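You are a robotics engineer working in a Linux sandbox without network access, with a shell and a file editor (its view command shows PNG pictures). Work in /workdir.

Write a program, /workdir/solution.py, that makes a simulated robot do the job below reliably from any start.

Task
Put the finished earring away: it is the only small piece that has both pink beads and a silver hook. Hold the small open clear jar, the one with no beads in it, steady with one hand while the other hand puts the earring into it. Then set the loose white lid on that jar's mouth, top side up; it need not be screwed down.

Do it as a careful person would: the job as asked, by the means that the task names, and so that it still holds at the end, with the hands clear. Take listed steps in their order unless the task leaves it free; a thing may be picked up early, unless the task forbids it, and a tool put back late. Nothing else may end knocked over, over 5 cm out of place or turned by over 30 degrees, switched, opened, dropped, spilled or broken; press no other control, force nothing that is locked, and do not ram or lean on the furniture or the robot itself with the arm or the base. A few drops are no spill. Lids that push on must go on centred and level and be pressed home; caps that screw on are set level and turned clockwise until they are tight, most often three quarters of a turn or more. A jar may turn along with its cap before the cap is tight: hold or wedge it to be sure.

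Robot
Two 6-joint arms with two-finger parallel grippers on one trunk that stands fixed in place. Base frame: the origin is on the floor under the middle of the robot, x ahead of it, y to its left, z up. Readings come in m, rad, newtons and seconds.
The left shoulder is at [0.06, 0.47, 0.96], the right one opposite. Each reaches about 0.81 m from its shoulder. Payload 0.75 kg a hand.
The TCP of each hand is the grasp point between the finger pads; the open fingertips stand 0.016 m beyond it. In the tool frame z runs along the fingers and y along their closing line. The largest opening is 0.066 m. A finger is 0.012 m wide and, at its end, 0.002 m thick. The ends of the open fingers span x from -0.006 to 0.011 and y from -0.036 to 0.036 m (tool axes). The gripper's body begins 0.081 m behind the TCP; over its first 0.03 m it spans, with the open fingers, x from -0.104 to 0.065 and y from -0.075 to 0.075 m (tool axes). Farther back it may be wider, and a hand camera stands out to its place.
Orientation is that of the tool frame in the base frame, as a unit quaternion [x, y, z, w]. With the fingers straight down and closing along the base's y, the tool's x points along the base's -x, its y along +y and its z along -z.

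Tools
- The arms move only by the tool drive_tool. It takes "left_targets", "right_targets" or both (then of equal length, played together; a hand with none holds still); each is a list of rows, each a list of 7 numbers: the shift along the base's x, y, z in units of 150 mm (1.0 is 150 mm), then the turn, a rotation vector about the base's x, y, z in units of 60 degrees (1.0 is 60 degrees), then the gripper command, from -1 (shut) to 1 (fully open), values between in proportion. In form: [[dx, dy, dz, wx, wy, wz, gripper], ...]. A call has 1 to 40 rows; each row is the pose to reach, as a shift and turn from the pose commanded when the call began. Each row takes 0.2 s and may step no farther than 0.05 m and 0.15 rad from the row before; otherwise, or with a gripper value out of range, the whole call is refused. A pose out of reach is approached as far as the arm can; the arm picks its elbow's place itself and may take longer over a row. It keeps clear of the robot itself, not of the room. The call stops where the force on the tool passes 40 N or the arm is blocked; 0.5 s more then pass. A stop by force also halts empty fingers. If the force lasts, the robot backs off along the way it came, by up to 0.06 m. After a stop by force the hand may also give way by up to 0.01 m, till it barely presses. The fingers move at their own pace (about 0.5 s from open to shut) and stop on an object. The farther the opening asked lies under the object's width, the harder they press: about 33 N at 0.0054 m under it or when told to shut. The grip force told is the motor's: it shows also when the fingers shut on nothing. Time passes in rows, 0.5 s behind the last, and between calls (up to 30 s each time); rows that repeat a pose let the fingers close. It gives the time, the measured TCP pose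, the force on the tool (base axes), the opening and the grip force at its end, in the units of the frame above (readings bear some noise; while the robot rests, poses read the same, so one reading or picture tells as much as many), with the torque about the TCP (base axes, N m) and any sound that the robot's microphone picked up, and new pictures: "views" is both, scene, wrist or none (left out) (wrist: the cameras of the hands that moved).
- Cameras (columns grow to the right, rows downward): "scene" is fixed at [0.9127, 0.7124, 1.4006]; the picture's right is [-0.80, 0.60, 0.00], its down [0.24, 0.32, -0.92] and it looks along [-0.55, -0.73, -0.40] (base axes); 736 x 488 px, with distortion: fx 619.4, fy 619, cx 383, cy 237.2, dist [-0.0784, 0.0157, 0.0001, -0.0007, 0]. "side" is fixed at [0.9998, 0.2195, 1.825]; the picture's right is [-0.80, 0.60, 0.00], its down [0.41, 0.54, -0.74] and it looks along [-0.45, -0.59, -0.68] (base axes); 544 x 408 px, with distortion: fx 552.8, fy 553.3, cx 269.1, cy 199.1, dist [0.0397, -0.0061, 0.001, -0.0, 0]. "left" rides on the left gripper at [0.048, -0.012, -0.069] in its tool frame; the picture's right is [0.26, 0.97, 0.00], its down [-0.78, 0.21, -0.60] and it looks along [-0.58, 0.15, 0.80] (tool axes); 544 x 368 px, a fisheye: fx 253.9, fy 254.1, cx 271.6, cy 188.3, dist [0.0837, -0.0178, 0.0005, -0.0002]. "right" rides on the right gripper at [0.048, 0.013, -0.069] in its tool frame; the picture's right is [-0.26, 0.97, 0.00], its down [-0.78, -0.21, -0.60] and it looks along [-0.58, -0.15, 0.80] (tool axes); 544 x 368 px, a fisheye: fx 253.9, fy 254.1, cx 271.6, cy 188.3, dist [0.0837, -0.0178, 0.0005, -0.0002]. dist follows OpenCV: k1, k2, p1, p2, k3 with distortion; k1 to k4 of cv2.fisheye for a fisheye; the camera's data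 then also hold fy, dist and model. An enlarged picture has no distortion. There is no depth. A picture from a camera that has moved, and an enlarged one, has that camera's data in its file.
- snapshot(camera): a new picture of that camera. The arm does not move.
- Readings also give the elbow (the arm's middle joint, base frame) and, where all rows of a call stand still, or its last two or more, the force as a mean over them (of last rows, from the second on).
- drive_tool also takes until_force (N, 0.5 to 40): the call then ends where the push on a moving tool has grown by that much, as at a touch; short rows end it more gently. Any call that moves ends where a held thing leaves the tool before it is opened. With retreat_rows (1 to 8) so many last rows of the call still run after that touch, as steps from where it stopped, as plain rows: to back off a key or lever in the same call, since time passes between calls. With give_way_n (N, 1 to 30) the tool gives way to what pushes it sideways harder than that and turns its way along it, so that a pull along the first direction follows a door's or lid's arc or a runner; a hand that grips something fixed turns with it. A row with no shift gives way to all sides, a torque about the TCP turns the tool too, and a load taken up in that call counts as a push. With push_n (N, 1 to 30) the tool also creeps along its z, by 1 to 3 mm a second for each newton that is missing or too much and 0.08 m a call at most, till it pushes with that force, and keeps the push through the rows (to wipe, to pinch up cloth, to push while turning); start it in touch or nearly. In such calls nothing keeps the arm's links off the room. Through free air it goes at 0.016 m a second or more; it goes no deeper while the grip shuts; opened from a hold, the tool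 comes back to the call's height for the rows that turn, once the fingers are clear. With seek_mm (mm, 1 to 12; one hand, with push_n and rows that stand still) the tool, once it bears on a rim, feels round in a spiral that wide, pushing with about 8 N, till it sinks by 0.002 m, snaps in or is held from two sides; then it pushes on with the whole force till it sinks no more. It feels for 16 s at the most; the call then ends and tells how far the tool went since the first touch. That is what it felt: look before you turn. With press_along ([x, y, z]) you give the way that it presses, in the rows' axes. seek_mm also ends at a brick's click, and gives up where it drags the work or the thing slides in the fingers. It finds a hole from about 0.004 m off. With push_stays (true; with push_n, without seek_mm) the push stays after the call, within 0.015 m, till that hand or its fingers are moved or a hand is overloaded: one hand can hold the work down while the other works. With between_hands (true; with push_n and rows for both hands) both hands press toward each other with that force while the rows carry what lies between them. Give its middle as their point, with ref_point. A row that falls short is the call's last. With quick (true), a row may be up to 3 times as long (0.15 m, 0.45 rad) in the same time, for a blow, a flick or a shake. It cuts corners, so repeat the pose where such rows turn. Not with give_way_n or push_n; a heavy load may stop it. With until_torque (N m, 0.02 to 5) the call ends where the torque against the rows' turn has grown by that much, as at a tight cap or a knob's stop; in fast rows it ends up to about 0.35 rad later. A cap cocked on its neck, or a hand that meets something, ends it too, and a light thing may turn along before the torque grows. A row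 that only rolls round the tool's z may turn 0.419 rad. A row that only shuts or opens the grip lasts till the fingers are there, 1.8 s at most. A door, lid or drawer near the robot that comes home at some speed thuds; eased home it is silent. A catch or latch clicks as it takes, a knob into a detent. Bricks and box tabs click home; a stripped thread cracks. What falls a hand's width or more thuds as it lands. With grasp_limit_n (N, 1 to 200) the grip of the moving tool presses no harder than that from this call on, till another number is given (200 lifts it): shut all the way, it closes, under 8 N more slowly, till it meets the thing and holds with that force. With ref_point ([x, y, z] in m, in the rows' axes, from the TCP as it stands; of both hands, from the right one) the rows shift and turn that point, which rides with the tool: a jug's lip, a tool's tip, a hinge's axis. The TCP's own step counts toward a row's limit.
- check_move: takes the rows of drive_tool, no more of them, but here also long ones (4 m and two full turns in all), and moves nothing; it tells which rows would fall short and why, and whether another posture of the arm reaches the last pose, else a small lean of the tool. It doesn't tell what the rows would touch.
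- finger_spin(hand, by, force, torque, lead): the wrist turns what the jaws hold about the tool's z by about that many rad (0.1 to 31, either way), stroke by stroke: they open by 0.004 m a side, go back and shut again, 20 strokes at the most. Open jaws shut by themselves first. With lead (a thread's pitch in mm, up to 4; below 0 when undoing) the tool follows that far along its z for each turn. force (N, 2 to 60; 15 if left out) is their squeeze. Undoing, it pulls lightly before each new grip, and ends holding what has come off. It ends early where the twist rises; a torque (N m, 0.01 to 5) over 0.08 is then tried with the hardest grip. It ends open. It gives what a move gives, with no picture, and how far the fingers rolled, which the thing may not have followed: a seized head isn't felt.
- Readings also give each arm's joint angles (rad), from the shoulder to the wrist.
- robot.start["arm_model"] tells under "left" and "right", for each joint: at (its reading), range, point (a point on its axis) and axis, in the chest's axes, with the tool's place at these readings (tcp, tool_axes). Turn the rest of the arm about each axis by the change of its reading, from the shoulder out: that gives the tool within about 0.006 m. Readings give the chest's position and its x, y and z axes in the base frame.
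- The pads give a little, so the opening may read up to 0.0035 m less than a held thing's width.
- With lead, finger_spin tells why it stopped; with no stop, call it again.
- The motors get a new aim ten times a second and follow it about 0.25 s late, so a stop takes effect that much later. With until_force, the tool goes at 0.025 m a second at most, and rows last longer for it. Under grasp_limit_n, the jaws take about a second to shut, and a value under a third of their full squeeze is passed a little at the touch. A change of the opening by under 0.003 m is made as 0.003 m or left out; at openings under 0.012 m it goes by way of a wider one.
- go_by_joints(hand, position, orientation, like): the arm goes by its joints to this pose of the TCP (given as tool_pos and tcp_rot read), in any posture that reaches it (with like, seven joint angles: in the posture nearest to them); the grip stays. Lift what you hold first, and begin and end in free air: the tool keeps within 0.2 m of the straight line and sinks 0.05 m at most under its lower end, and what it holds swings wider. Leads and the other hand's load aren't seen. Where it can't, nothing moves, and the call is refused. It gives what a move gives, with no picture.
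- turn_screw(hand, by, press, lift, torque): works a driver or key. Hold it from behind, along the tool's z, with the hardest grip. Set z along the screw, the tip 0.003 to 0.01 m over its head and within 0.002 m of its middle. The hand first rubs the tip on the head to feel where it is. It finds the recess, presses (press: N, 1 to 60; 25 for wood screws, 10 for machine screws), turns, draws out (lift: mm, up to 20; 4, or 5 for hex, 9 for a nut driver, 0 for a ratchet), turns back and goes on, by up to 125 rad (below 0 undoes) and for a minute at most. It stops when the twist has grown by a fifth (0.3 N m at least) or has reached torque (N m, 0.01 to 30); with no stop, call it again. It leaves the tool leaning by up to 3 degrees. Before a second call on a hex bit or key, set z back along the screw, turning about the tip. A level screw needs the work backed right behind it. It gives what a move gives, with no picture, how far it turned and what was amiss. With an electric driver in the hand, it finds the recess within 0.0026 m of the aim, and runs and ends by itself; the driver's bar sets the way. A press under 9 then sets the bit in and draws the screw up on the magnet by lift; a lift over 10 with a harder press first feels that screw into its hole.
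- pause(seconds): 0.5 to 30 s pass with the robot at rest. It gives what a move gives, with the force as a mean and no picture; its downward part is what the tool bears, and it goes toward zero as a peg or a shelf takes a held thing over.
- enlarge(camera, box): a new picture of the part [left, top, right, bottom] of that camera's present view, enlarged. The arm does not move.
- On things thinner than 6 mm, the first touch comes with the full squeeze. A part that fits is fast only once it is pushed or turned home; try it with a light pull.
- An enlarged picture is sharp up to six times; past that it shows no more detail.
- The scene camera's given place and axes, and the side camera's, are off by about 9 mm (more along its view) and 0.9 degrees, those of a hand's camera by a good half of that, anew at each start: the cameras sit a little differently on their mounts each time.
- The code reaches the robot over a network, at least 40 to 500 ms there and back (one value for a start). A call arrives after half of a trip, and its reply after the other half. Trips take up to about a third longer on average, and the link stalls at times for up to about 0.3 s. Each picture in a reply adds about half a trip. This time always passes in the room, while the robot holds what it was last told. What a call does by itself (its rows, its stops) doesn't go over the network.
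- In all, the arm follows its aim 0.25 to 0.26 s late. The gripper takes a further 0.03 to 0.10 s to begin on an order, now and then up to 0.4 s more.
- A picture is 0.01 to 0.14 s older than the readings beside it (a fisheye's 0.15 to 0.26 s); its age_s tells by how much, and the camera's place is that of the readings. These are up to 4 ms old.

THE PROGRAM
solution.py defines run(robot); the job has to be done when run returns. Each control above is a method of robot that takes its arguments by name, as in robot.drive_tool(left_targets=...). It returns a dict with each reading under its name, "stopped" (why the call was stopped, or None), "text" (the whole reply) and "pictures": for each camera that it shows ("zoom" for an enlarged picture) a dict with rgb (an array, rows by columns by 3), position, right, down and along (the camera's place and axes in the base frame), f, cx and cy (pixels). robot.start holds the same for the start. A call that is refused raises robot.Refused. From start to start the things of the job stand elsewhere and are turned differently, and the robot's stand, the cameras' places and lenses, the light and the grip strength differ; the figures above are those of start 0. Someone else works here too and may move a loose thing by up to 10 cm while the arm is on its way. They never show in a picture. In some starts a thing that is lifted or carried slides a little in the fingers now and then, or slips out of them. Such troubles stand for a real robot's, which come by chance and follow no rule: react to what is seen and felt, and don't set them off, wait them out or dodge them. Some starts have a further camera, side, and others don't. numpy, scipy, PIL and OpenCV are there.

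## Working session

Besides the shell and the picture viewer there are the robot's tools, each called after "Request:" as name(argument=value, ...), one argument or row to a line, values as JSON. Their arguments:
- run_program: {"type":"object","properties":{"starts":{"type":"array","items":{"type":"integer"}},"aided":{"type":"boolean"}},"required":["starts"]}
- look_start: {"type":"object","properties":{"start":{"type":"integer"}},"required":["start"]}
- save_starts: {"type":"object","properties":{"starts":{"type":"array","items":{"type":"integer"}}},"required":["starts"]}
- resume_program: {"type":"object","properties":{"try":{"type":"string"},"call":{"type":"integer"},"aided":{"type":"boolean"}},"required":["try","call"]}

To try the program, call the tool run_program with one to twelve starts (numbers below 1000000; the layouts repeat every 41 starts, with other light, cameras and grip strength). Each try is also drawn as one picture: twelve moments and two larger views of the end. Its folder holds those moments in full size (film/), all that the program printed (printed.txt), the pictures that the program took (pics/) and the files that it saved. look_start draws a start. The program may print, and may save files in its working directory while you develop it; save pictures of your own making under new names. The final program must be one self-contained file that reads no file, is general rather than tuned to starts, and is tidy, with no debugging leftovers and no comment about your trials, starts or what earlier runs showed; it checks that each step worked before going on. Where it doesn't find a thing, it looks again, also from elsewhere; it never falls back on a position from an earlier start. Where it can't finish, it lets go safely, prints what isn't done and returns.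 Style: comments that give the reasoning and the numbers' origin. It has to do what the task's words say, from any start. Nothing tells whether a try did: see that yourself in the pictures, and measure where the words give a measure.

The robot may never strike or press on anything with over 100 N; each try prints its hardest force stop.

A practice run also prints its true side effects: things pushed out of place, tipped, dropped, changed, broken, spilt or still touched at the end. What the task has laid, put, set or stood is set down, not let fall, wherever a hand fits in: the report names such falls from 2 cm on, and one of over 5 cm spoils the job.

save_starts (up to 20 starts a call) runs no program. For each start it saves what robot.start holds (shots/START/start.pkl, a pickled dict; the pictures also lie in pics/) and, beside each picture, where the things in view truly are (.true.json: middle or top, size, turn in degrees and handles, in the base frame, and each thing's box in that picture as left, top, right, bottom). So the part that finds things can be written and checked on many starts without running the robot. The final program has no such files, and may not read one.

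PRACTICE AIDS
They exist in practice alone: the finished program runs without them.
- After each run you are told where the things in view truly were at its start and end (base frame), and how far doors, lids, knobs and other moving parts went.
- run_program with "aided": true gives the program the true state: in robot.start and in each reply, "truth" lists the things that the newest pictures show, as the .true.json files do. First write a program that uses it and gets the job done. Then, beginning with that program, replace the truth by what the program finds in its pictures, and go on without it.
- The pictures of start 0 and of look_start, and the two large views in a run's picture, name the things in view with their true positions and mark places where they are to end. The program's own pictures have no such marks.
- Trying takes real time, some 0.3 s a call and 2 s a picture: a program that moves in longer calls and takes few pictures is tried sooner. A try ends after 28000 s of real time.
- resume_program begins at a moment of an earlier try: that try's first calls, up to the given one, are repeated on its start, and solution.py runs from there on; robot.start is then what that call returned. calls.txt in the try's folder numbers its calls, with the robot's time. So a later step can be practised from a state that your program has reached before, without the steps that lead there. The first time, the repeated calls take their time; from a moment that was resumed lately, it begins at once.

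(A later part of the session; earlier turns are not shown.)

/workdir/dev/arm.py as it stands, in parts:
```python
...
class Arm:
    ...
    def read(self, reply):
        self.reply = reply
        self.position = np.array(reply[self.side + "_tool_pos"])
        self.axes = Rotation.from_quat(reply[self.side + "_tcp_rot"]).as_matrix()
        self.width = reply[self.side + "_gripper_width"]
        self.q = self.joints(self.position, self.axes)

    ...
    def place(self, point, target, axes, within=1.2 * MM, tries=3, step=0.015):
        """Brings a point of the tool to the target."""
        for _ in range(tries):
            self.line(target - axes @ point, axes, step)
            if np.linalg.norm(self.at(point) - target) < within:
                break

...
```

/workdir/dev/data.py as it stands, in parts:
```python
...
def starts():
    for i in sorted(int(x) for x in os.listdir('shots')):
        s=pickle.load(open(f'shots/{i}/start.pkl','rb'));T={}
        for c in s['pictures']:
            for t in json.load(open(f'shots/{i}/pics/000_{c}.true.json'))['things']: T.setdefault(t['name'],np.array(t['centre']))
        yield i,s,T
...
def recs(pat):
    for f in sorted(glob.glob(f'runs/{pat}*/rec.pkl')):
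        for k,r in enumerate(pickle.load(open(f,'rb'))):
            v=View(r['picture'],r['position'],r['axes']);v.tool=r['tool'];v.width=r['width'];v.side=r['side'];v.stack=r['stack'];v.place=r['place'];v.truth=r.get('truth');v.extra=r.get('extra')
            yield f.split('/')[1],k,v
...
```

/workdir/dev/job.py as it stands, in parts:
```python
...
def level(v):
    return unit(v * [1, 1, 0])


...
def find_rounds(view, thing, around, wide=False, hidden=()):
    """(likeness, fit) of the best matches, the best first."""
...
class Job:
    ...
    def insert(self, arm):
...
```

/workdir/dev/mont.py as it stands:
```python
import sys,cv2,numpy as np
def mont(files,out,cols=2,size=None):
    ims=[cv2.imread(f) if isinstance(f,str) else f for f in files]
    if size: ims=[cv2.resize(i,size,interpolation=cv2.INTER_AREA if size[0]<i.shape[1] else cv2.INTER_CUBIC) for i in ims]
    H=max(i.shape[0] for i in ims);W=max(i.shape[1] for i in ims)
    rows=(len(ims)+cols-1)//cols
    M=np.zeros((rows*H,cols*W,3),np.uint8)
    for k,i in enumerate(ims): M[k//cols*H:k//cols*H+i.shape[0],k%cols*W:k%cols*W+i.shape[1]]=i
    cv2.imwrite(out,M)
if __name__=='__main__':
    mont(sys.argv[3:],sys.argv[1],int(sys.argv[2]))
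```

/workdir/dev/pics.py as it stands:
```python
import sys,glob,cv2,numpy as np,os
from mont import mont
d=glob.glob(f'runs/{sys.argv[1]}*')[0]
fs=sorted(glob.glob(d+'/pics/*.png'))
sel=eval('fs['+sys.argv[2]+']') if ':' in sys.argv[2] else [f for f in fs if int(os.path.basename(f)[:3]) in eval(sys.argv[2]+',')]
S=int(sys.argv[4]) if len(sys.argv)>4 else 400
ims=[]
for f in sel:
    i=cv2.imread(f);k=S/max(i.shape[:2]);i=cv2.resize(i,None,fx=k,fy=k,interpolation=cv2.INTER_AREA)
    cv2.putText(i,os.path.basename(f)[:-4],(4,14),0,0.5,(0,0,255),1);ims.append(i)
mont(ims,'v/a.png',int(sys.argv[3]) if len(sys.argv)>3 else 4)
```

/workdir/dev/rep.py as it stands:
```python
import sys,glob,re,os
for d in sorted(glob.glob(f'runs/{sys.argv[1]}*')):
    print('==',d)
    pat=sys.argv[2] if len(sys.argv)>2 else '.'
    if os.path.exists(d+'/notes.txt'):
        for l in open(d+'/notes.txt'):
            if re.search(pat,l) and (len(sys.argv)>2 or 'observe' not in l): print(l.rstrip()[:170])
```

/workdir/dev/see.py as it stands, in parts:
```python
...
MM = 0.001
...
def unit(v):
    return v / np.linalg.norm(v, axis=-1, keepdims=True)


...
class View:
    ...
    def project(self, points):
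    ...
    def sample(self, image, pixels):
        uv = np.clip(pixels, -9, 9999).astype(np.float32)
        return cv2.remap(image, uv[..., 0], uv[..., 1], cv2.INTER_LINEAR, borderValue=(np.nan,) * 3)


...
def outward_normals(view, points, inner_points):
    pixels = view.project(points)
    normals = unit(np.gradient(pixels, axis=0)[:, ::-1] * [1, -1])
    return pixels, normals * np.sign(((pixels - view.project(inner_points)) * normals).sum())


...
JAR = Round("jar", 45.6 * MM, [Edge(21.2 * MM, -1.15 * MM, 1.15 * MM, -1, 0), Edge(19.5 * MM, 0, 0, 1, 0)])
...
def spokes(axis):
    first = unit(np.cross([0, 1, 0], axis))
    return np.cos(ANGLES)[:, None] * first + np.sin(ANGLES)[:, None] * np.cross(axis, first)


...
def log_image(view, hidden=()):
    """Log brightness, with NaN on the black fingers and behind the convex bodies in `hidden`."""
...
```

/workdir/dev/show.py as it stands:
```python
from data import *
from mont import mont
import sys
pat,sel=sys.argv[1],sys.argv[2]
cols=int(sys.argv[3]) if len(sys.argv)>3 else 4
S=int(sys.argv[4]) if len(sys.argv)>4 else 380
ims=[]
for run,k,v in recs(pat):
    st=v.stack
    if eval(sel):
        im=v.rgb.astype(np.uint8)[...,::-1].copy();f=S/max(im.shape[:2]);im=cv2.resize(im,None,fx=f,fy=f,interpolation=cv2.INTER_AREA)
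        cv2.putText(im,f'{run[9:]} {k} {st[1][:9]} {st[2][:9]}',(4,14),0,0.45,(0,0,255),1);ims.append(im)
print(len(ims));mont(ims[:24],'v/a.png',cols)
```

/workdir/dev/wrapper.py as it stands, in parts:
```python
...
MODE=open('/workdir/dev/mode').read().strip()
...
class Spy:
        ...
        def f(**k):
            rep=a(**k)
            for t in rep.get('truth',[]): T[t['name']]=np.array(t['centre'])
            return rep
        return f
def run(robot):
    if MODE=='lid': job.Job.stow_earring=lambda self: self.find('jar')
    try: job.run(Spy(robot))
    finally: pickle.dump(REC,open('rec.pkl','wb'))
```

View /workdir/v/b.png

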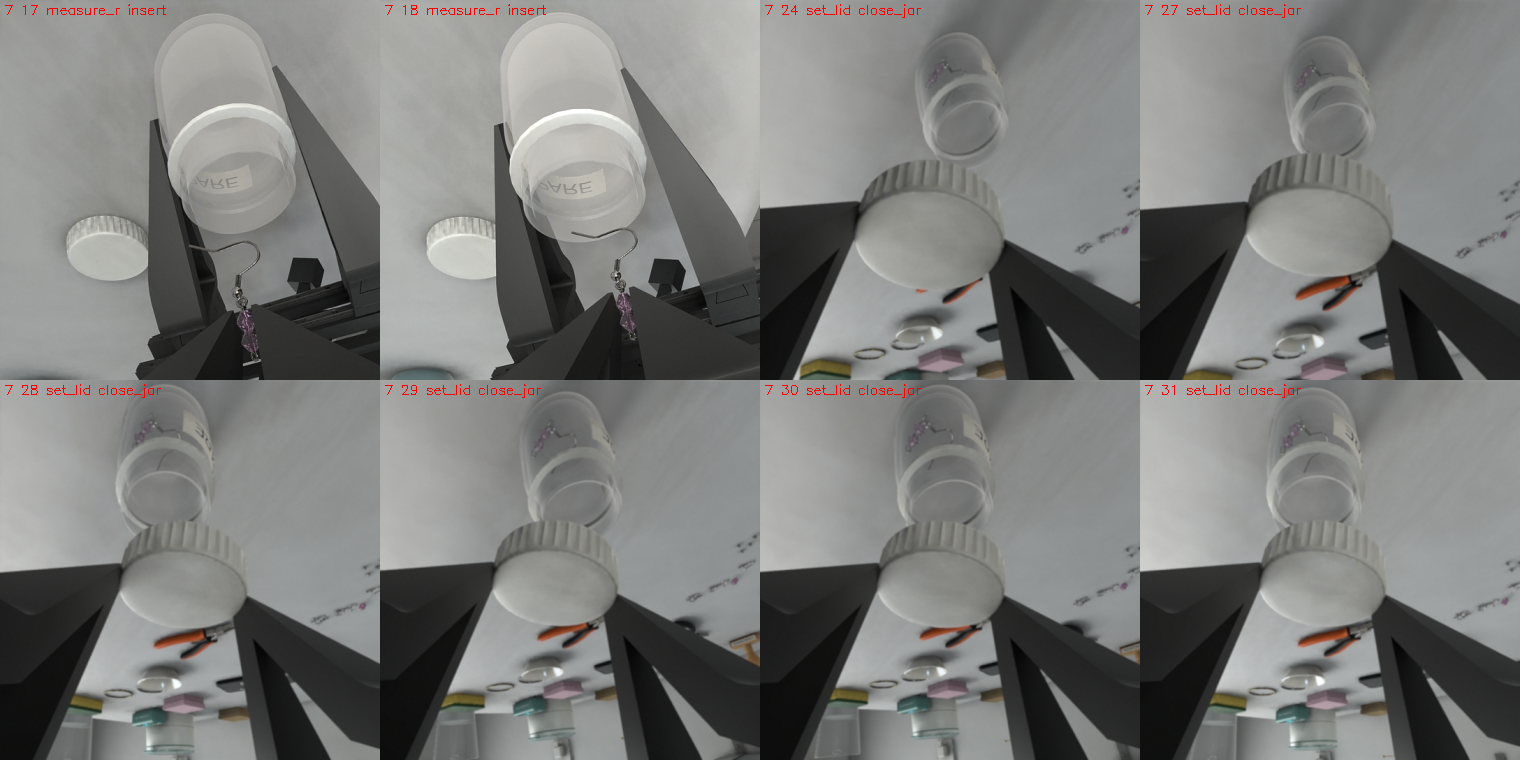

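View /workdir/v/a.png

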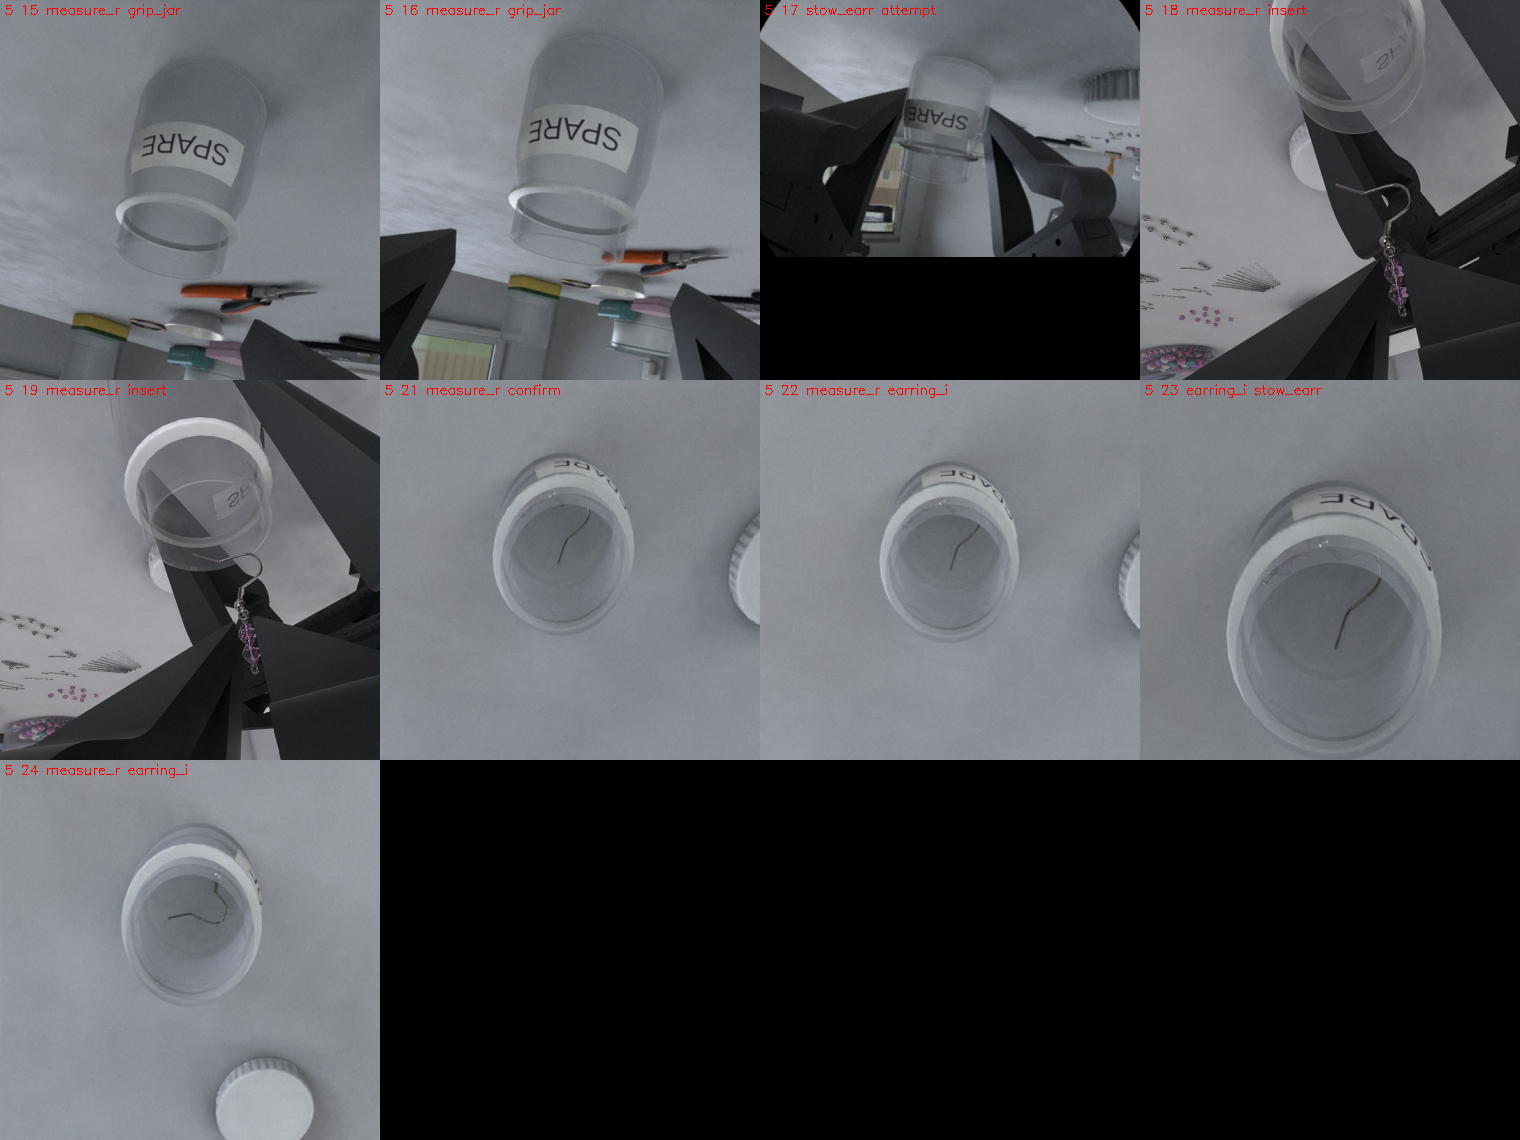

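```bash
cd /workdir && python - <<'E'
s=open('dev/wrapper.py').read()
s=s.replace('''def run(robot):
''','''def peek(robot,p,r=0.16):
    for cam in ('scene','side'):
        try: pic=robot.snapshot(camera=cam)['pictures'][cam]
        except Exception: continue
        v=arm.View(pic);u=v.project(p);h=r/np.linalg.norm(p-v.position)*v.f[0];size=np.array(v.rgb.shape[1::-1]);u=np.clip(u,h,size-h)
        robot.enlarge(camera=cam,box=[int(x) for x in np.r_[u-h,u+h]])
_retreat=job.Job.retreat
def retreat(self):
    a=min(self.arms,key=lambda a:a.position[2])
    if any(x.reply['stopped'] for x in self.arms): peek(a.robot.r,a.position+[0,0,0.05])
    _retreat(self)
job.Job.retreat=retreat
def run(robot):
    if MODE=='peek':
        print({k:v for k,v in robot.start.items() if k.startswith(('left','right'))})
        return peek(robot,np.array(robot.start['right_tool_pos'])+[0,0,0.05])
''')
open('dev/wrapper.py','w').write(s)
E
cp dev/wrapper.py solution.py; echo peek > dev/mode
```

```text
(no output)
```

Request:
resume_program(
  try="037_start5",
  call=59,
)

```text
start 5: the program ran to its end; ended at 134 s after 4 calls; force stops 0; side effects: jar spare is still touched; picture: runs/038_start5/film.png
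truly, at the start (base frame, m): spare bead jar middle [0.479, 0.096, 0.789], turned -142.0 degrees; bead earring middle [0.439, -0.156, 0.761], turned -146.0 degrees; jar lid middle [0.53, 0.17, 0.766], turned -90.0 degrees; bead drop middle [0.428, -0.144, 0.763], turned to -60.6 degrees (shut -125.0, open 125.0); round-nose pliers handle middle [0.632, -0.055, 0.766], turned to -0.0 degrees (shut 0.0, open 15.0); round-nose pliers middle [0.657, -0.052, 0.766], turned -90.0 degrees; sorting dish middle [0.7, -0.2, 0.772], turned -90.0 degrees
truly, at the end (base frame, m): spare bead jar middle [0.479, 0.094, 0.792], turned -144.0 degrees; bead earring middle [0.476, 0.095, 0.768], turned 117.0 degrees; jar lid middle [0.53, 0.17, 0.766], turned -90.0 degrees; bead drop middle [0.466, 0.089, 0.77], turned to -102.4 degrees (shut -125.0, open 125.0); round-nose pliers handle middle [0.632, -0.055, 0.766], turned to -0.0 degrees (shut 0.0, open 15.0); ear hook middle [0.705, 0.126, 0.761], turned -29.0 degrees; round-nose pliers middle [0.657, -0.052, 0.766], turned -90.0 degrees; ear hook middle [0.721, 0.1, 0.761], turned -5.0 degrees; ear hook middle [0.721, 0.069, 0.761], turned 9.0 degrees; ear hook middle [0.72, 0.095, 0.761], turned -92.0 degrees; bead link middle [0.722, 0.113, 0.763], turned 66.0 degrees; ear hook middle [0.72, 0.069, 0.761], turned -166.0 degrees; bead link middle [0.778, 0.159, 0.763], turned 145.0 degrees; bead link middle [0.781, 0.145, 0.763], turned 101.0 degrees; bead link middle [0.786, 0.136, 0.763], turned 51.0 degrees; bead link middle [0.793, 0.145, 0.764], turned 117.0 degrees
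truly, parts that move: bead drop turns from -125 (shut) to 125 (open) degrees: -60.6 at the start, -102.4 to -14.2 on the way, -102.4 at the end; round-nose pliers handle turns from 0 (shut) to 15 (open) degrees: -0 at the start, -0 to -0 on the way, -0 at the end
{'left_tool_pos': [0.4803, 0.0985, 0.7978], 'left_tcp_rot': [0.519, 0.719, -0.27, 0.375], 'left_force': [0.4, -0.3, -1.2], 'left_wrist_torque': [0.02, -0.01, -0.01], 'left_gripper_width': 0.0444, 'left_grasp_force': 6.5, 'left_joint angles': [0.531, 0.714, 0.0, 1.759, 1.806, 0.59, -2.318], 'left_elbow': [0.268, 0.3479, 1.1482], 'right_tool_pos': [0.4783, 0.0993, 0.8741], 'right_tcp_rot': [-0.6, 0.722, 0.222, 0.266], 'right_force': [22.2, 25.0, -0.2], 'right_wrist_torque': [-0.31, 0.17, 0.16], 'right_gripper_width': 0.0111, 'right_grasp_force': 0.0, 'right_joint angles': [0.841, 1.087, 0.0, 0.552, 0.436, 0.922, -0.707], 'right_elbow': [0.255, -0.251, 1.0472], "right joints allow a turn about the tool's z of": [3.665, -2.269]}
```

```bash
cd /workdir && echo full > dev/mode; ls runs/038_start5/pics; python dev/pics.py 038_start5 "-3::2" 2 700
```

```text
080_scene.json
080_scene.png
081_zoom.json
081_zoom.png
082_side.json
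082_side.png
083_zoom.json
083_zoom.png
```

View /workdir/v/a.png

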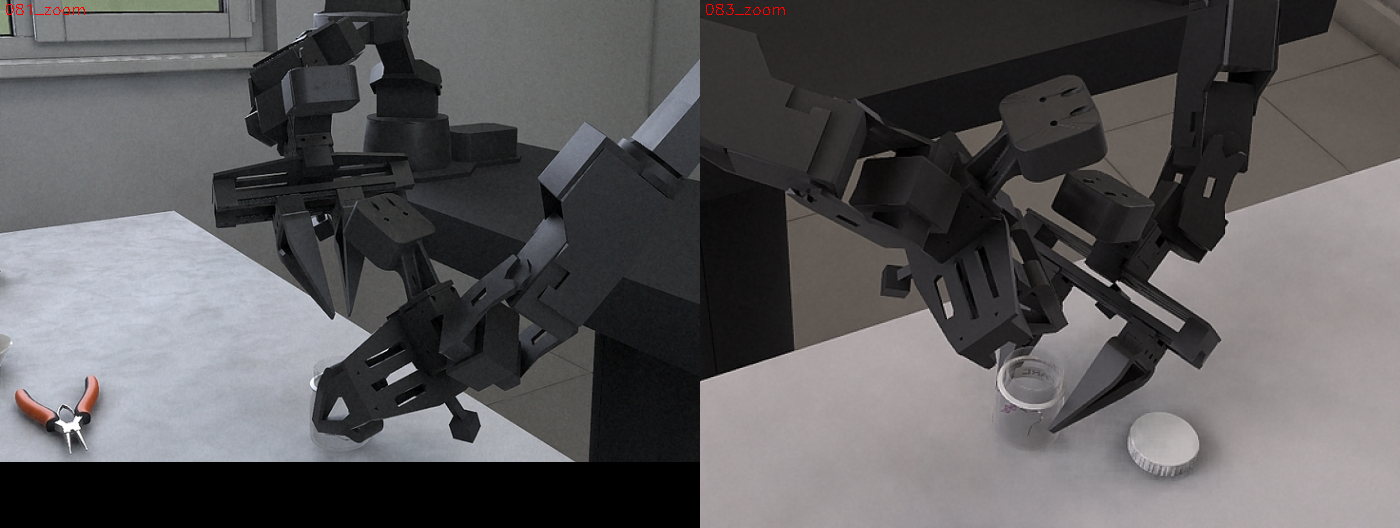

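```bash
cd /workdir && python - <<'E'
s=open('dev/wrapper.py').read()
s=s.replace('''def peek(''','''_drive=arm.Arm.drive
def drive(self,poses,**o):
    try: _drive(self,poses,**o)
    finally:
        st=[f.function for f in inspect.stack()[1:6]];r=self.reply;oth='left' if self.side=='right' else 'right'
        with open('drive.txt','a') as f: print(round(r['t'],1),self.side[0],'/'.join(x[:9] for x in st if x not in('follow','attempt','run')),np.round(self.position*1000,1),'aim',np.round((self.aim[0]-self.position)*1000).astype(int),'q',np.round(self.q,2),'F',r[self.side+'_force'],r[oth+'_force'],'w',self.width,'STOP' if r['stopped'] else '',file=f)
arm.Arm.drive=drive
def peek(''',1)
open('dev/wrapper.py','w').write(s)
E
cp dev/wrapper.py solution.py; echo peek > dev/mode
```

```text
(no output)
```

Request:
resume_program(
  try="037_start5",
  call=57,
)

```text
start 5: the program ran to its end; ended at 130 s after 4 calls; force stops 0; side effects: earring drop is still touched; jar spare is still touched; picture: runs/039_start5/film.png
truly, at the start (base frame, m): spare bead jar middle [0.479, 0.096, 0.789], turned -142.0 degrees; bead earring middle [0.439, -0.156, 0.761], turned -146.0 degrees; jar lid middle [0.53, 0.17, 0.766], turned -90.0 degrees; bead drop middle [0.428, -0.144, 0.763], turned to -60.6 degrees (shut -125.0, open 125.0); round-nose pliers handle middle [0.632, -0.055, 0.766], turned to -0.0 degrees (shut 0.0, open 15.0); round-nose pliers middle [0.657, -0.052, 0.766], turned -90.0 degrees; sorting dish middle [0.7, -0.2, 0.772], turned -90.0 degrees
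truly, at the end (base frame, m): spare bead jar middle [0.479, 0.094, 0.791], turned -144.0 degrees; bead earring middle [0.484, 0.103, 0.809], turned 170.0 degrees; jar lid middle [0.53, 0.17, 0.766], turned -90.0 degrees; bead drop middle [0.482, 0.106, 0.827], turned to -15.1 degrees (shut -125.0, open 125.0); round-nose pliers handle middle [0.632, -0.055, 0.766], turned to -0.0 degrees (shut 0.0, open 15.0); ear hook middle [0.705, 0.126, 0.761], turned -29.0 degrees; round-nose pliers middle [0.657, -0.052, 0.766], turned -90.0 degrees; ear hook middle [0.721, 0.1, 0.761], turned -5.0 degrees; ear hook middle [0.721, 0.069, 0.761], turned 9.0 degrees; ear hook middle [0.72, 0.095, 0.761], turned -92.0 degrees; bead link middle [0.722, 0.113, 0.763], turned 66.0 degrees; ear hook middle [0.72, 0.069, 0.761], turned -166.0 degrees; bead link middle [0.778, 0.159, 0.763], turned 145.0 degrees; bead link middle [0.781, 0.145, 0.763], turned 101.0 degrees; bead link middle [0.786, 0.136, 0.763], turned 51.0 degrees; bead link middle [0.793, 0.145, 0.764], turned 117.0 degrees
truly, parts that move: bead drop turns from -125 (shut) to 125 (open) degrees: -60.6 at the start, -62.4 to -14.2 on the way, -15.1 at the end; round-nose pliers handle turns from 0 (shut) to 15 (open) degrees: -0 at the start, -0 to -0 on the way, -0 at the end; flat-nose pliers handle turns from 0 (shut) to 24 (open) degrees: -0 at the start, -0 to -0 on the way, -0 at the end
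{'left_tool_pos': [0.4802, 0.0985, 0.7976], 'left_tcp_rot': [0.518, 0.719, -0.271, 0.375], 'left_force': [0.5, -0.3, -1.3], 'left_wrist_torque': [0.03, -0.01, -0.01], 'left_gripper_width': 0.0444, 'left_grasp_force': 6.5, 'left_joint angles': [0.531, 0.714, 0.0, 1.759, 1.806, 0.59, -2.318], 'left_elbow': [0.268, 0.3479, 1.1482], 'right_tool_pos': [0.476, 0.099, 0.8328], 'right_tcp_rot': [-0.605, 0.717, 0.222, 0.266], 'right_force': [-16.7, -15.8, 1.6], 'right_wrist_torque': [0.09, -0.18, -0.06], 'right_gripper_width': 0.0051, 'right_grasp_force': 11.4, 'right_joint angles': [0.843, 1.121, 0.0, 0.625, 0.483, 0.829, -0.785], 'right_elbow': [0.257, -0.249, 1.0372], "right joints allow a turn about the tool's z of": [3.84, -2.269]}
```

```bash
cd /workdir && echo full > dev/mode; python dev/rep.py 037_start10 | cut -c1-150 | head -60; python dev/rep.py 037_start1/ '!!|seated|hooked|true lid|nudge|slid' ; python dev/rep.py 037_start9 '!!|seated|hooked|true lid|nudge|slid'; python - <<'E'
import sys; sys.path.insert(0,'dev')
from data import *
from job import *
class Rb: pass
for i,s,T in starts():
    r=Rb();r.start=s;a=Arm(r,'left');print(a.upper,a.fore,a.hand);break
E
```

```text
== runs/037_start10
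 measure left lid [480.6 136.1 774.1] [ 34.4 112.1 993.1] 0.944 0.756 [0.92, 0.92, 0.9]
 measure right jar [ 448.9 -120.1  807.9] [ 53.8  37.9 997.8] 0.704 0.338 [0.7]
 measure earring [ 509.  -217.7  763. ] 0.945 0.009 0.117 -1
hold plan ('left', -20, 55, 0.29)
 measure earring [ 508.5 -217.4  763. ] 0.945 0.014 0.103 -1
pick plan (0, 20, 0, 0, 0.02)
 measure earring [ 511.8 -220.3  763. ] 0.935 0.005 0.086 -1
 measure earring [ 514.1 -220.4  763. ] 0.942 0.005 0.063 -1
 measure earring [ 514.4 -220.6  763. ] 0.928 0.007 0.069 -1
 measure earring [ 513.9 -220.4  762.8] 0.889 0.012 0.073 -1
 floor [ 515.  -219.4  759.8] [-1.1 -1.   3. ]
 take earring 0.005
hold plan ('left', -20, 55, 0.29)
 measure left jar [ 466.5 -189.   798. ] [ 27.3 -24.7 999.3] 0.678 0.289 [0.67, 0.41, 0.39]
 measure left jar [ 472.2 -186.6  797.1] [ 23.  -39.4 999. ] 0.8 0.281 [0.8, 0.79, 0.3]
!! the left hand cannot reach [-0.91127409 -0.08176204  0.         -0.58489616  0.65928562  0.73657359]
 measure right jar [ 474.9 -190.5  808.2] [ 58.6  40.9 997.4] 0.744 0.375 [0.75, 0.74, 0.74]
hold plan ('left', -80, 55, inf)
hold plan ('right', -30, 40, 0.25)
 measure right jar [ 476.2 -170.9  804.1] [ 11.9  -5.  999.9] 0.677 0.274 [0.67, 0.68, 0.42]
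 measure right jar [ 476.  -170.6  805.2] [ 27.5  -0.6 999.6] 0.755 0.303 [0.71, 0.68, 0.62]
 take jar 0.041
!! the right hand was stopped: stopped in row 4 (right hand): the held thing left the tool; the commanded pose is now the measured one
!! lost jar
 measure right jar [ 458.4 -152.9  807.8] [ 58.8  24.4 998. ] 0.699 0.354 [0.7, 0.58, 0.56]
hold plan ('left', -10, 55, 0.95)
 measure earring [ 496.  -217.8  763. ] 0.94 0.013 0.101 -1
pick plan (0, 20, 0, 0, 0.08)
 measure earring [ 498.5 -219.9  763. ] 0.928 0.005 0.09 -1
 measure earring [ 500.6 -220.6  763. ] 0.926 0.006 0.077 -1
 measure earring [ 501.4 -220.6  763. ] 0.916 0.011 0.069 -1
 measure earring [ 500.7 -220.4  762.5] 0.889 0.015 0.091 -1
 floor [ 501.2 -219.5  759.5] [-0.6 -0.8  3. ]
 take earring 0.005
hold plan ('left', -10, 55, 0.95)
 measure left jar [ 453.8 -150.2  798.1] [ 27.5 -26.7 999.3] 0.782 0.299 [0.78, 0.62, 0.34]
 measure left jar [ 453.3 -152.7  799.6] [ 26.6 -22.4 999.4] 0.78 0.281 [0.66, 0.57, 0.43]
 take jar 0.045
insert plan (290, 35, 55, 0.029, 1.76)
insert plan (290, 35, 55, 0.029, 1.76)
 measure right jar [ 458.9 -151.8  808.6] [ 17.   -9.7 999.8] 0.834 0.314 [0.8, 0.64, 0.62]
 measure right jar [ 458.8 -152.   808.8] [ 18.7  -6.9 999.8] 0.794 0.272 [0.78, 0.64, 0.47]
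 deepest [-2.7  7.5 -5. ]
 at [-1.1  6.1 -6.6]
pink 0.0 4.873
 measure left lid [481.6 135.3 775.4] [ -8.5  31.7 999.5] 0.956 0.754 [0.96, 0.94, 0.91]
!! no pose in reach
 measure left lid [480.8 135.6 775.1] [  9.5  75.7 997.1] 0.933 0.751 [0.92, 0.93, 0.88]
!! no pose in reach
 measure left lid [481.3 135.  775.7] [ 33.6  23.8 999.2] 0.911 0.741 [0.91, 0.92, 0.91]
!! no pose in reach
 measure left lid [481.1 135.2 775.5] [ -4.4  21.6 999.8] 0.922 0.73 [0.89, 0.9, 0.9]
!! no pose in reach
 measure left lid [481.  135.1 775.1] [  8.   28.7 999.6] 0.9 0.727 [0.91, 0.88, 0.89]
!! no pose in reach
 measure left lid [481.4 135.5 775.5] [  6.3  32.7 999.4] 0.911 0.735 [0.92, 0.92, 0.88]
!! no pose in reach
== runs/037_start1/calls.txt
== runs/037_start1/film
== runs/037_start1/film.png
== runs/037_start1/notes.txt
== runs/037_start1/pics
== runs/037_start1/printed.txt
== runs/037_start1/rec.pkl
== runs/037_start1/solution.py
== runs/037_start9
 nudge [ 0.8 -0.2  1.1]
   true lid-jar (rad,tan,z) [-22.7  14.   91. ] jar [359.  64. 789.]
   true lid-jar (rad,tan,z) [-5.7 15.5 73. ] jar [359.  64. 789.]
 nudge [-1.4  0.  -0.9]
 nudge [ 0.2  1.  -0.2]
 slid [-12.3   1.8  -0.6]
   true lid-jar (rad,tan,z) [-0.7  0.7 33. ] jar [356.  60. 789.]
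 hooked [-0.6 -3.1 -0.1] 0.417 0.417
!! not hooked
   true lid-jar (rad,tan,z) [-6.7 16.1 64. ] jar [354.  60. 789.]
   true lid-jar (rad,tan,z) [-12.5  17.4  71. ] jar [354.  60. 789.]
 nudge [3.2 0.  3.4]
 nudge [0.5 0.3 0.4]
 slid [-11.2   0.8   0.6]
   true lid-jar (rad,tan,z) [ 1.3  1.5 33. ] jar [350.  58. 789.]
 hooked [-0.5 -2.2  0.1] 0.574 0.406
   true lid-jar (rad,tan,z) [ 0.  0. 29.] jar [354.  58. 789.]
 seated [2.9 1.7 2. ] 2.038 4.211 0.766
0.3058227100788952 0.30002668214677175 0.19971114140177557
```

```bash
cd /workdir && sed -i "s|glob.glob(f'runs/{sys.argv\[1\]}\*')|glob.glob(f'runs/{sys.argv[1]}*'.replace('\$*',''))|" dev/rep.py && sed -i "s|glob.glob(f'runs/{pat}\*/rec.pkl')|glob.glob(f'runs/{pat}*/rec.pkl'.replace('\$*',''))|" dev/data.py && python dev/rep.py '037_start1$' '!!|seated|hooked|true lid|slid|lid plan| ring' ; python dev/rep.py 037 'seated|hooked|lid plan'; python - <<'E'
import sys; sys.path.insert(0,'dev')
from data import *
L=np.array([.06,.47]);Rr=np.array([.06,-.47])
rows=[]
for i,s,T in starts():
    if i>40 or i==0: continue
    d=lambda n,S: round(float(np.linalg.norm(T[n][:2]-S)),2) if n in T else None
    e='bead drop'
    rows.append((i,d('spare bead jar',L),d('spare bead jar',Rr),d('jar lid',Rr),d(e,Rr)))
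print([r for r in rows if (r[1] or 0)>0.66 or (r[2] or 0)>0.66]); print(sorted(r[4] for r in rows if r[4]))
E
```

```text
== runs/037_start1
lid plan left 35.0 0.354 0.327
   true lid-jar (rad,tan,z) [-35.7 -29.1  95. ] jar [ 402. -109.  789.]
 ring [ 405.  -103.2  806.6] twist [-0.6  1.3 -0. ] height 88.077 elbow 1.012
   true lid-jar (rad,tan,z) [-12.5  -7.2  66. ] jar [ 402. -109.  789.]
 ring [ 403.8 -105.6  805.7] twist [-3.4 -3.6 -1.1] height 54.407 elbow 0.869
   true lid-jar (rad,tan,z) [-19.8 -13.8  72. ] jar [ 402. -109.  789.]
 ring [ 404.1 -105.6  805.8] twist [1.8 0.3 0.4] height 62.202 elbow 1.043
 slid [-11.9  -0.7   1.6]
   true lid-jar (rad,tan,z) [ 1.8 -0.9 34. ] jar [ 409. -105.  789.]
 hooked [ 0.4 -0.8  0.1] 0.574 0.456
   true lid-jar (rad,tan,z) [ 1.8 -0.9 32. ] jar [ 409. -105.  789.]
 seated [ 0.6 -3.5  1.6] 1.603 10.699 0.865
!! the lid is not seated
lid plan right 25.0 0.075 0.179
   true lid-jar (rad,tan,z) [ -2.8  32.1 104. ] jar [ 409. -106.  789.]
 ring [ 415.5 -114.6  804.7] twist [-2.3  2.5 -0.9] height 94.049 elbow 1.587
   true lid-jar (rad,tan,z) [11.2 10.  68. ] jar [ 409. -106.  789.]
 ring [ 414.6 -114.8  804.6] twist [ 1.6 -1.3  0.5] height 55.315 elbow 1.499
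 slid [-12.4   0.8   0.7]
   true lid-jar (rad,tan,z) [-0.6  0.8 37. ] jar [ 414. -111.  789.]
 hooked [-0.7 -0.5  0.5] 0.574 0.439
   true lid-jar (rad,tan,z) [ 0.  0. 29.] jar [ 414. -111.  789.]
 seated [-0.4  0.3 -0.9] -0.949 0.519 0.798
== runs/037_start1
lid plan left 35.0 0.354 0.327
 hooked [ 0.4 -0.8  0.1] 0.574 0.456
 seated [ 0.6 -3.5  1.6] 1.603 10.699 0.865
!! the lid is not seated
lid plan right 25.0 0.075 0.179
 hooked [-0.7 -0.5  0.5] 0.574 0.439
 seated [-0.4  0.3 -0.9] -0.949 0.519 0.798
== runs/037_start10
== runs/037_start11
lid plan left 20.0 0.159 0.132
 hooked [-0.7 -0.1  0.8] 0.435 0.417
 seated [ 1.1  0.3 -1. ] -1.018 0.977 0.74
== runs/037_start12
lid plan left 20.0 0.197 0.156
 hooked [-0.7  0.8  1.2] 0.528 0.378
 seated [-0.6  0.7 -1.9] -1.942 0.407 0.74
== runs/037_start3
lid plan right 30.0 0.348 0.22
 hooked [-0.6  0.4  1.9] 0.593 0.456
 seated [ 1.  -0.7 -1.5] -1.392 0.586 0.877
== runs/037_start5
== runs/037_start6
lid plan left 25.0 0.33 0.158
 hooked [-0.3 -0.1  0.5] 0.565 0.428
 seated [-1.3  1.2 -0.1] -0.07 0.735 0.776
== runs/037_start7
lid plan left 20.0 0.253 0.176
== runs/037_start8
lid plan left 25.0 0.104 0.14
 hooked [-0.4  0.4  0.2] 0.565 0.372
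 seated [ 0.4 -0.6 -1.6] -1.557 4.389 0.65
== runs/037_start9
lid plan left 25.0 0.323 0.198
 hooked [-0.6 -3.1 -0.1] 0.417 0.417
!! not hooked
 hooked [-0.5 -2.2  0.1] 0.574 0.406
 seated [2.9 1.7 2. ] 2.038 4.211 0.766
[(1, 0.67, 0.5, 0.72, 0.5), (3, 0.67, 0.55, 0.67, 0.46), (5, 0.56, 0.7, 0.79, 0.49), (10, 0.7, 0.53, 0.72, 0.52), (21, 0.54, 0.7, 0.81, 0.51), (22, 0.7, 0.56, 0.74, 0.48), (23, 0.7, 0.57, 0.7, 0.53), (24, 0.55, 0.68, 0.72, 0.54), (26, 0.67, 0.55, 0.63, 0.48), (27, 0.73, 0.55, 0.65, 0.53), (30, 0.68, 0.47, 0.63, 0.48), (31, 0.67, 0.58, 0.7, 0.55), (36, 0.61, 0.7, 0.81, 0.48), (37, 0.69, 0.61, 0.72, 0.46)]
[0.36, 0.37, 0.41, 0.41, 0.41, 0.43, 0.43, 0.45, 0.45, 0.46, 0.46, 0.46, 0.48, 0.48, 0.48, 0.48, 0.48, 0.49, 0.49, 0.49, 0.5, 0.5, 0.5, 0.51, 0.51, 0.51, 0.52, 0.52, 0.53, 0.53, 0.54, 0.54, 0.55, 0.56, 0.56, 0.57, 0.57, 0.59, 0.6]
```

```bash
cd /workdir && python dev/rep.py 037_start7 'observe lid|lost' | sed -n '/lost/,$p' | head -14 | cut -c1-200; python dev/show.py 037_start7 "k>=40 and v.side=='left' and st[0]!='close_view' and k<62" 4 380
```

```text
!! lost lid
 observe lid 0.285 [ 563.9 -241.9  772. ] 0.262 [ 528.5 -174.1  772. ]
 observe lid 0.597 [688.4 572.8 772. ]
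 observe lid 0.759 [692.7 578.1 772. ]
 observe lid
 observe lid
 observe lid
 observe lid
 observe lid
 observe lid
 observe lid
 observe lid
 observe lid 0.346 [321.9 143.6 772. ]
 observe lid
11
```

View /workdir/v/a.png

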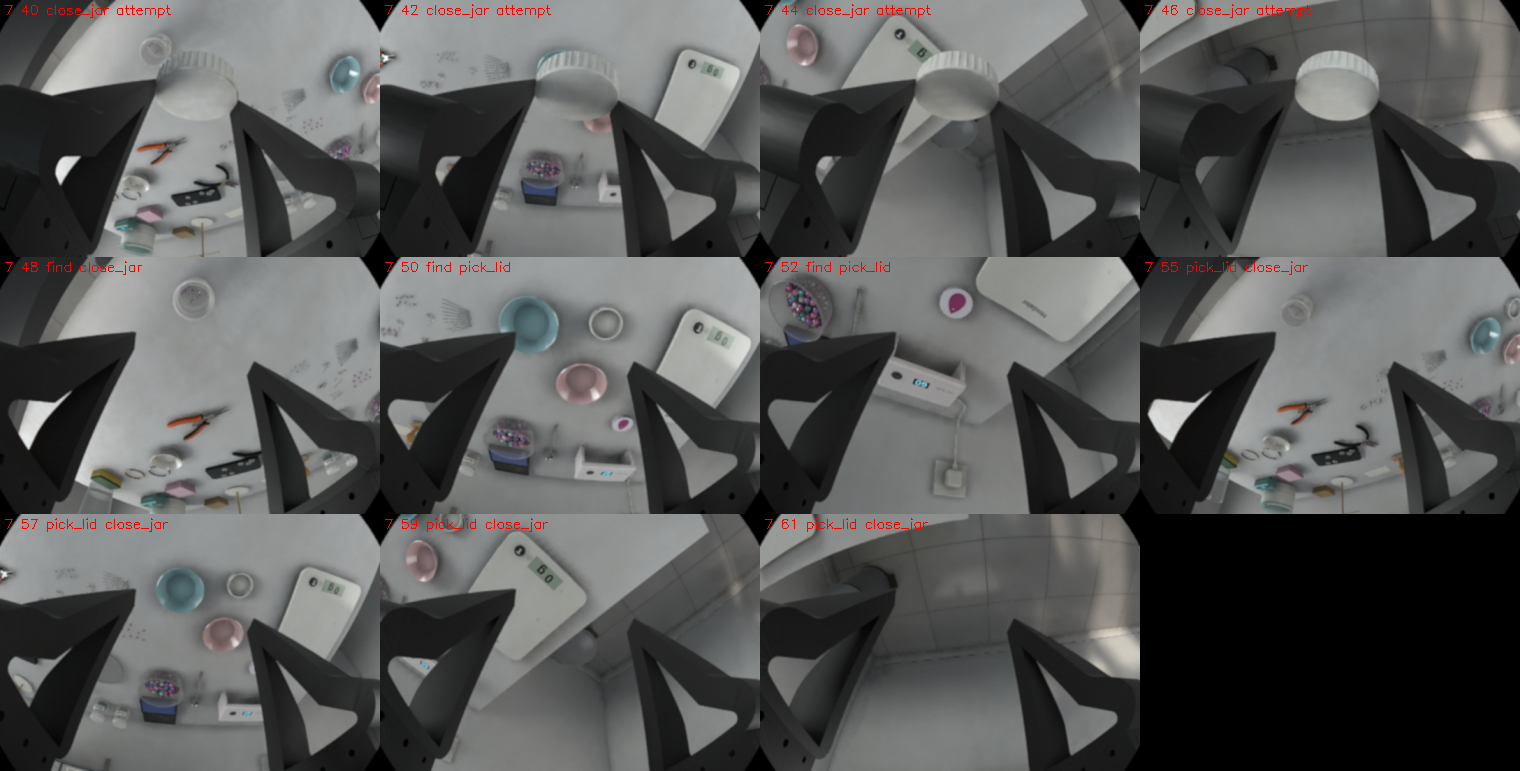

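```bash
cd /workdir && cat > dev/t22.py <<'E'
from data import *
from job import *
from mont import mont
ims=[]
for pat in ['037','036']:
 seen=set()
 for run,k,v in recs(pat):
    if v.stack[0]=='close_view' and (v.stack[1]=='set_lid' or 'grip_jar' in v.stack or 'insert' in v.stack):
        key=(run,v.stack[1],v.stack[2])
        if key in seen: continue
        fs=find_rounds(v,JAR,v.place['jar'])
        if not fs or fs[0][1].quality<0.8: continue
        seen.add(key)
        F=fs[0][1];im=log_image(v)
        rays=spokes(F.axis)
        pts=F.centre-41.6*MM*F.axis+19*MM*rays
        px,out=outward_normals(v,pts,pts.mean(0))
        across=unit(np.cross(np.gradient(pts,axis=0),pts-v.position))
        sc=np.abs(((v.project(pts+0.1*MM*across)-px)*out).sum(1))/0.1
        near=rays@level(v.position-F.centre)
        o=[]
        for lo,hi in ((0.85,1.1),(0.4,0.85),(0,0.4)):
            sel=(near>lo)&(near<=hi)
            d=np.arange(-3,8,0.2)
            p=np.nanmean(v.sample(im,px[sel]+d[:,None,None]*(out*sc[:,None])[sel]),1)
            g=np.nan_to_num(np.gradient(p)*5)
            o.append(f'+{d[g.argmax()]:.1f}({g.max():.2f}) -{d[g.argmin()]:.1f}({g.min():.2f})')
        el=np.degrees(np.arcsin(unit(v.position-pts.mean(0))@F.axis))
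        print(run[4:],k,v.stack[2][:6],int(el),' | '.join(o))
E
python dev/t22.py 2>/dev/null
```

```text
start1 14 grip_j 40 +4.0(0.13) -2.0(-0.09) | +3.8(0.07) -4.4(-0.06) | +4.2(0.11) -3.6(-0.04)
start1 17 insert 61 +-3.0(0.00) --3.0(0.00) | +-1.8(0.59) --2.8(-0.58) | +2.0(0.31) -1.4(-0.36)
start1 33 close_ 60 +3.8(0.11) -1.0(-0.03) | +2.0(0.05) --3.0(-0.06) | +-2.0(0.22) --2.6(-0.35)
start10 31 insert 57 +2.6(0.04) -1.6(-0.18) | +2.6(0.03) -4.0(-0.22) | +5.4(0.07) -3.0(-0.27)
start11 16 grip_j 37 +6.0(0.06) -4.4(-0.05) | +5.0(0.05) -1.8(-0.03) | +4.2(0.13) -1.2(-0.02)
start11 19 insert 59 +-3.0(0.00) --3.0(0.00) | +-3.0(0.00) --3.0(0.00) | +2.6(1.36) -2.0(-1.66)
start11 26 close_ 62 +3.8(0.05) -0.8(-0.03) | +-2.0(0.03) -0.6(-0.01) | +-2.6(0.04) -3.2(-0.04)
start12 14 grip_j 34 +5.6(0.07) -4.4(-0.06) | +3.8(0.07) --2.6(-0.01) | +0.4(0.03) -3.8(-0.01)
start12 17 insert 59 +-3.0(0.00) --3.0(0.00) | +3.8(0.17) --1.2(-0.34) | +-1.0(0.59) --1.8(-0.49)
start12 24 close_ 60 +3.0(0.07) -0.8(-0.03) | +1.8(0.04) -3.4(-0.07) | +-1.6(0.04) -3.0(-0.06)
start3 14 grip_j 37 +3.8(0.11) -4.4(-0.15) | +3.6(0.10) -4.2(-0.09) | +4.0(0.07) -3.6(-0.02)
start3 18 insert 58 +-3.0(0.00) --3.0(0.00) | +3.8(0.20) -3.2(-0.19) | +4.2(0.06) -3.4(-0.08)
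start3 24 close_ 57 +3.4(0.10) -1.0(-0.03) | +2.0(0.04) -1.0(-0.03) | +1.8(0.03) -2.8(-0.04)
start5 15 grip_j 35 +3.8(0.07) -4.4(-0.07) | +3.6(0.08) -4.2(-0.03) | +4.2(0.09) --3.0(-0.01)
start5 18 insert 60 +-3.0(0.00) --3.0(0.00) | +-3.0(0.00) --3.0(0.00) | +-3.0(0.00) --3.0(0.00)
start6 17 grip_j 30 +2.6(0.17) -4.6(-0.25) | +3.8(0.06) -4.4(-0.11) | +3.2(0.08) -4.0(-0.11)
start6 19 insert 60 +-3.0(0.00) --3.0(0.00) | +-3.0(0.00) --3.0(0.00) | +-3.0(0.00) --3.0(0.00)
start6 26 close_ 61 +3.6(0.07) -4.2(-0.09) | +3.8(0.07) -3.0(-0.02) | +1.0(0.09) -3.0(-0.11)
start7 14 grip_j 57 +-3.0(0.00) --3.0(0.00) | +-3.0(0.00) --3.0(0.00) | +-3.0(0.00) --3.0(0.00)
start7 17 insert 54 +2.0(0.03) -4.0(-0.29) | +2.2(0.02) -3.8(-0.15) | +6.2(0.06) -3.6(-0.13)
start8 14 grip_j 37 +6.4(0.09) -4.6(-0.18) | +4.0(0.05) -4.4(-0.06) | +4.2(0.16) -1.2(-0.06)
start8 17 insert 60 +-3.0(0.00) --3.0(0.00) | +-3.0(0.29) -3.0(-0.19) | +0.8(0.32) --3.0(-0.31)
start8 24 close_ 63 +4.8(0.06) -1.6(-0.07) | +3.8(0.05) -3.0(-0.03) | +3.8(0.06) -3.0(-0.08)
start9 14 grip_j 42 +-3.0(0.00) --3.0(0.00) | +2.6(0.15) -4.0(-0.33) | +0.4(0.07) -4.0(-0.21)
start9 17 insert 61 +-3.0(0.00) --3.0(0.00) | +-3.0(0.00) --3.0(0.00) | +-3.0(0.00) --3.0(0.00)
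start0 15 grip_j 51 +-3.0(0.00) --3.0(0.00) | +1.8(0.06) -3.2(-0.06) | +3.8(0.04) -3.2(-0.09)
start0 26 insert 64 +-3.0(0.00) --3.0(0.00) | +-3.0(0.00) --3.0(0.00) | +-1.6(0.08) -0.0(-0.18)
start4 14 grip_j 33 +4.4(0.18) -3.0(-0.07) | +4.2(0.08) -1.6(-0.02) | +4.2(0.10) -3.6(-0.03)
```

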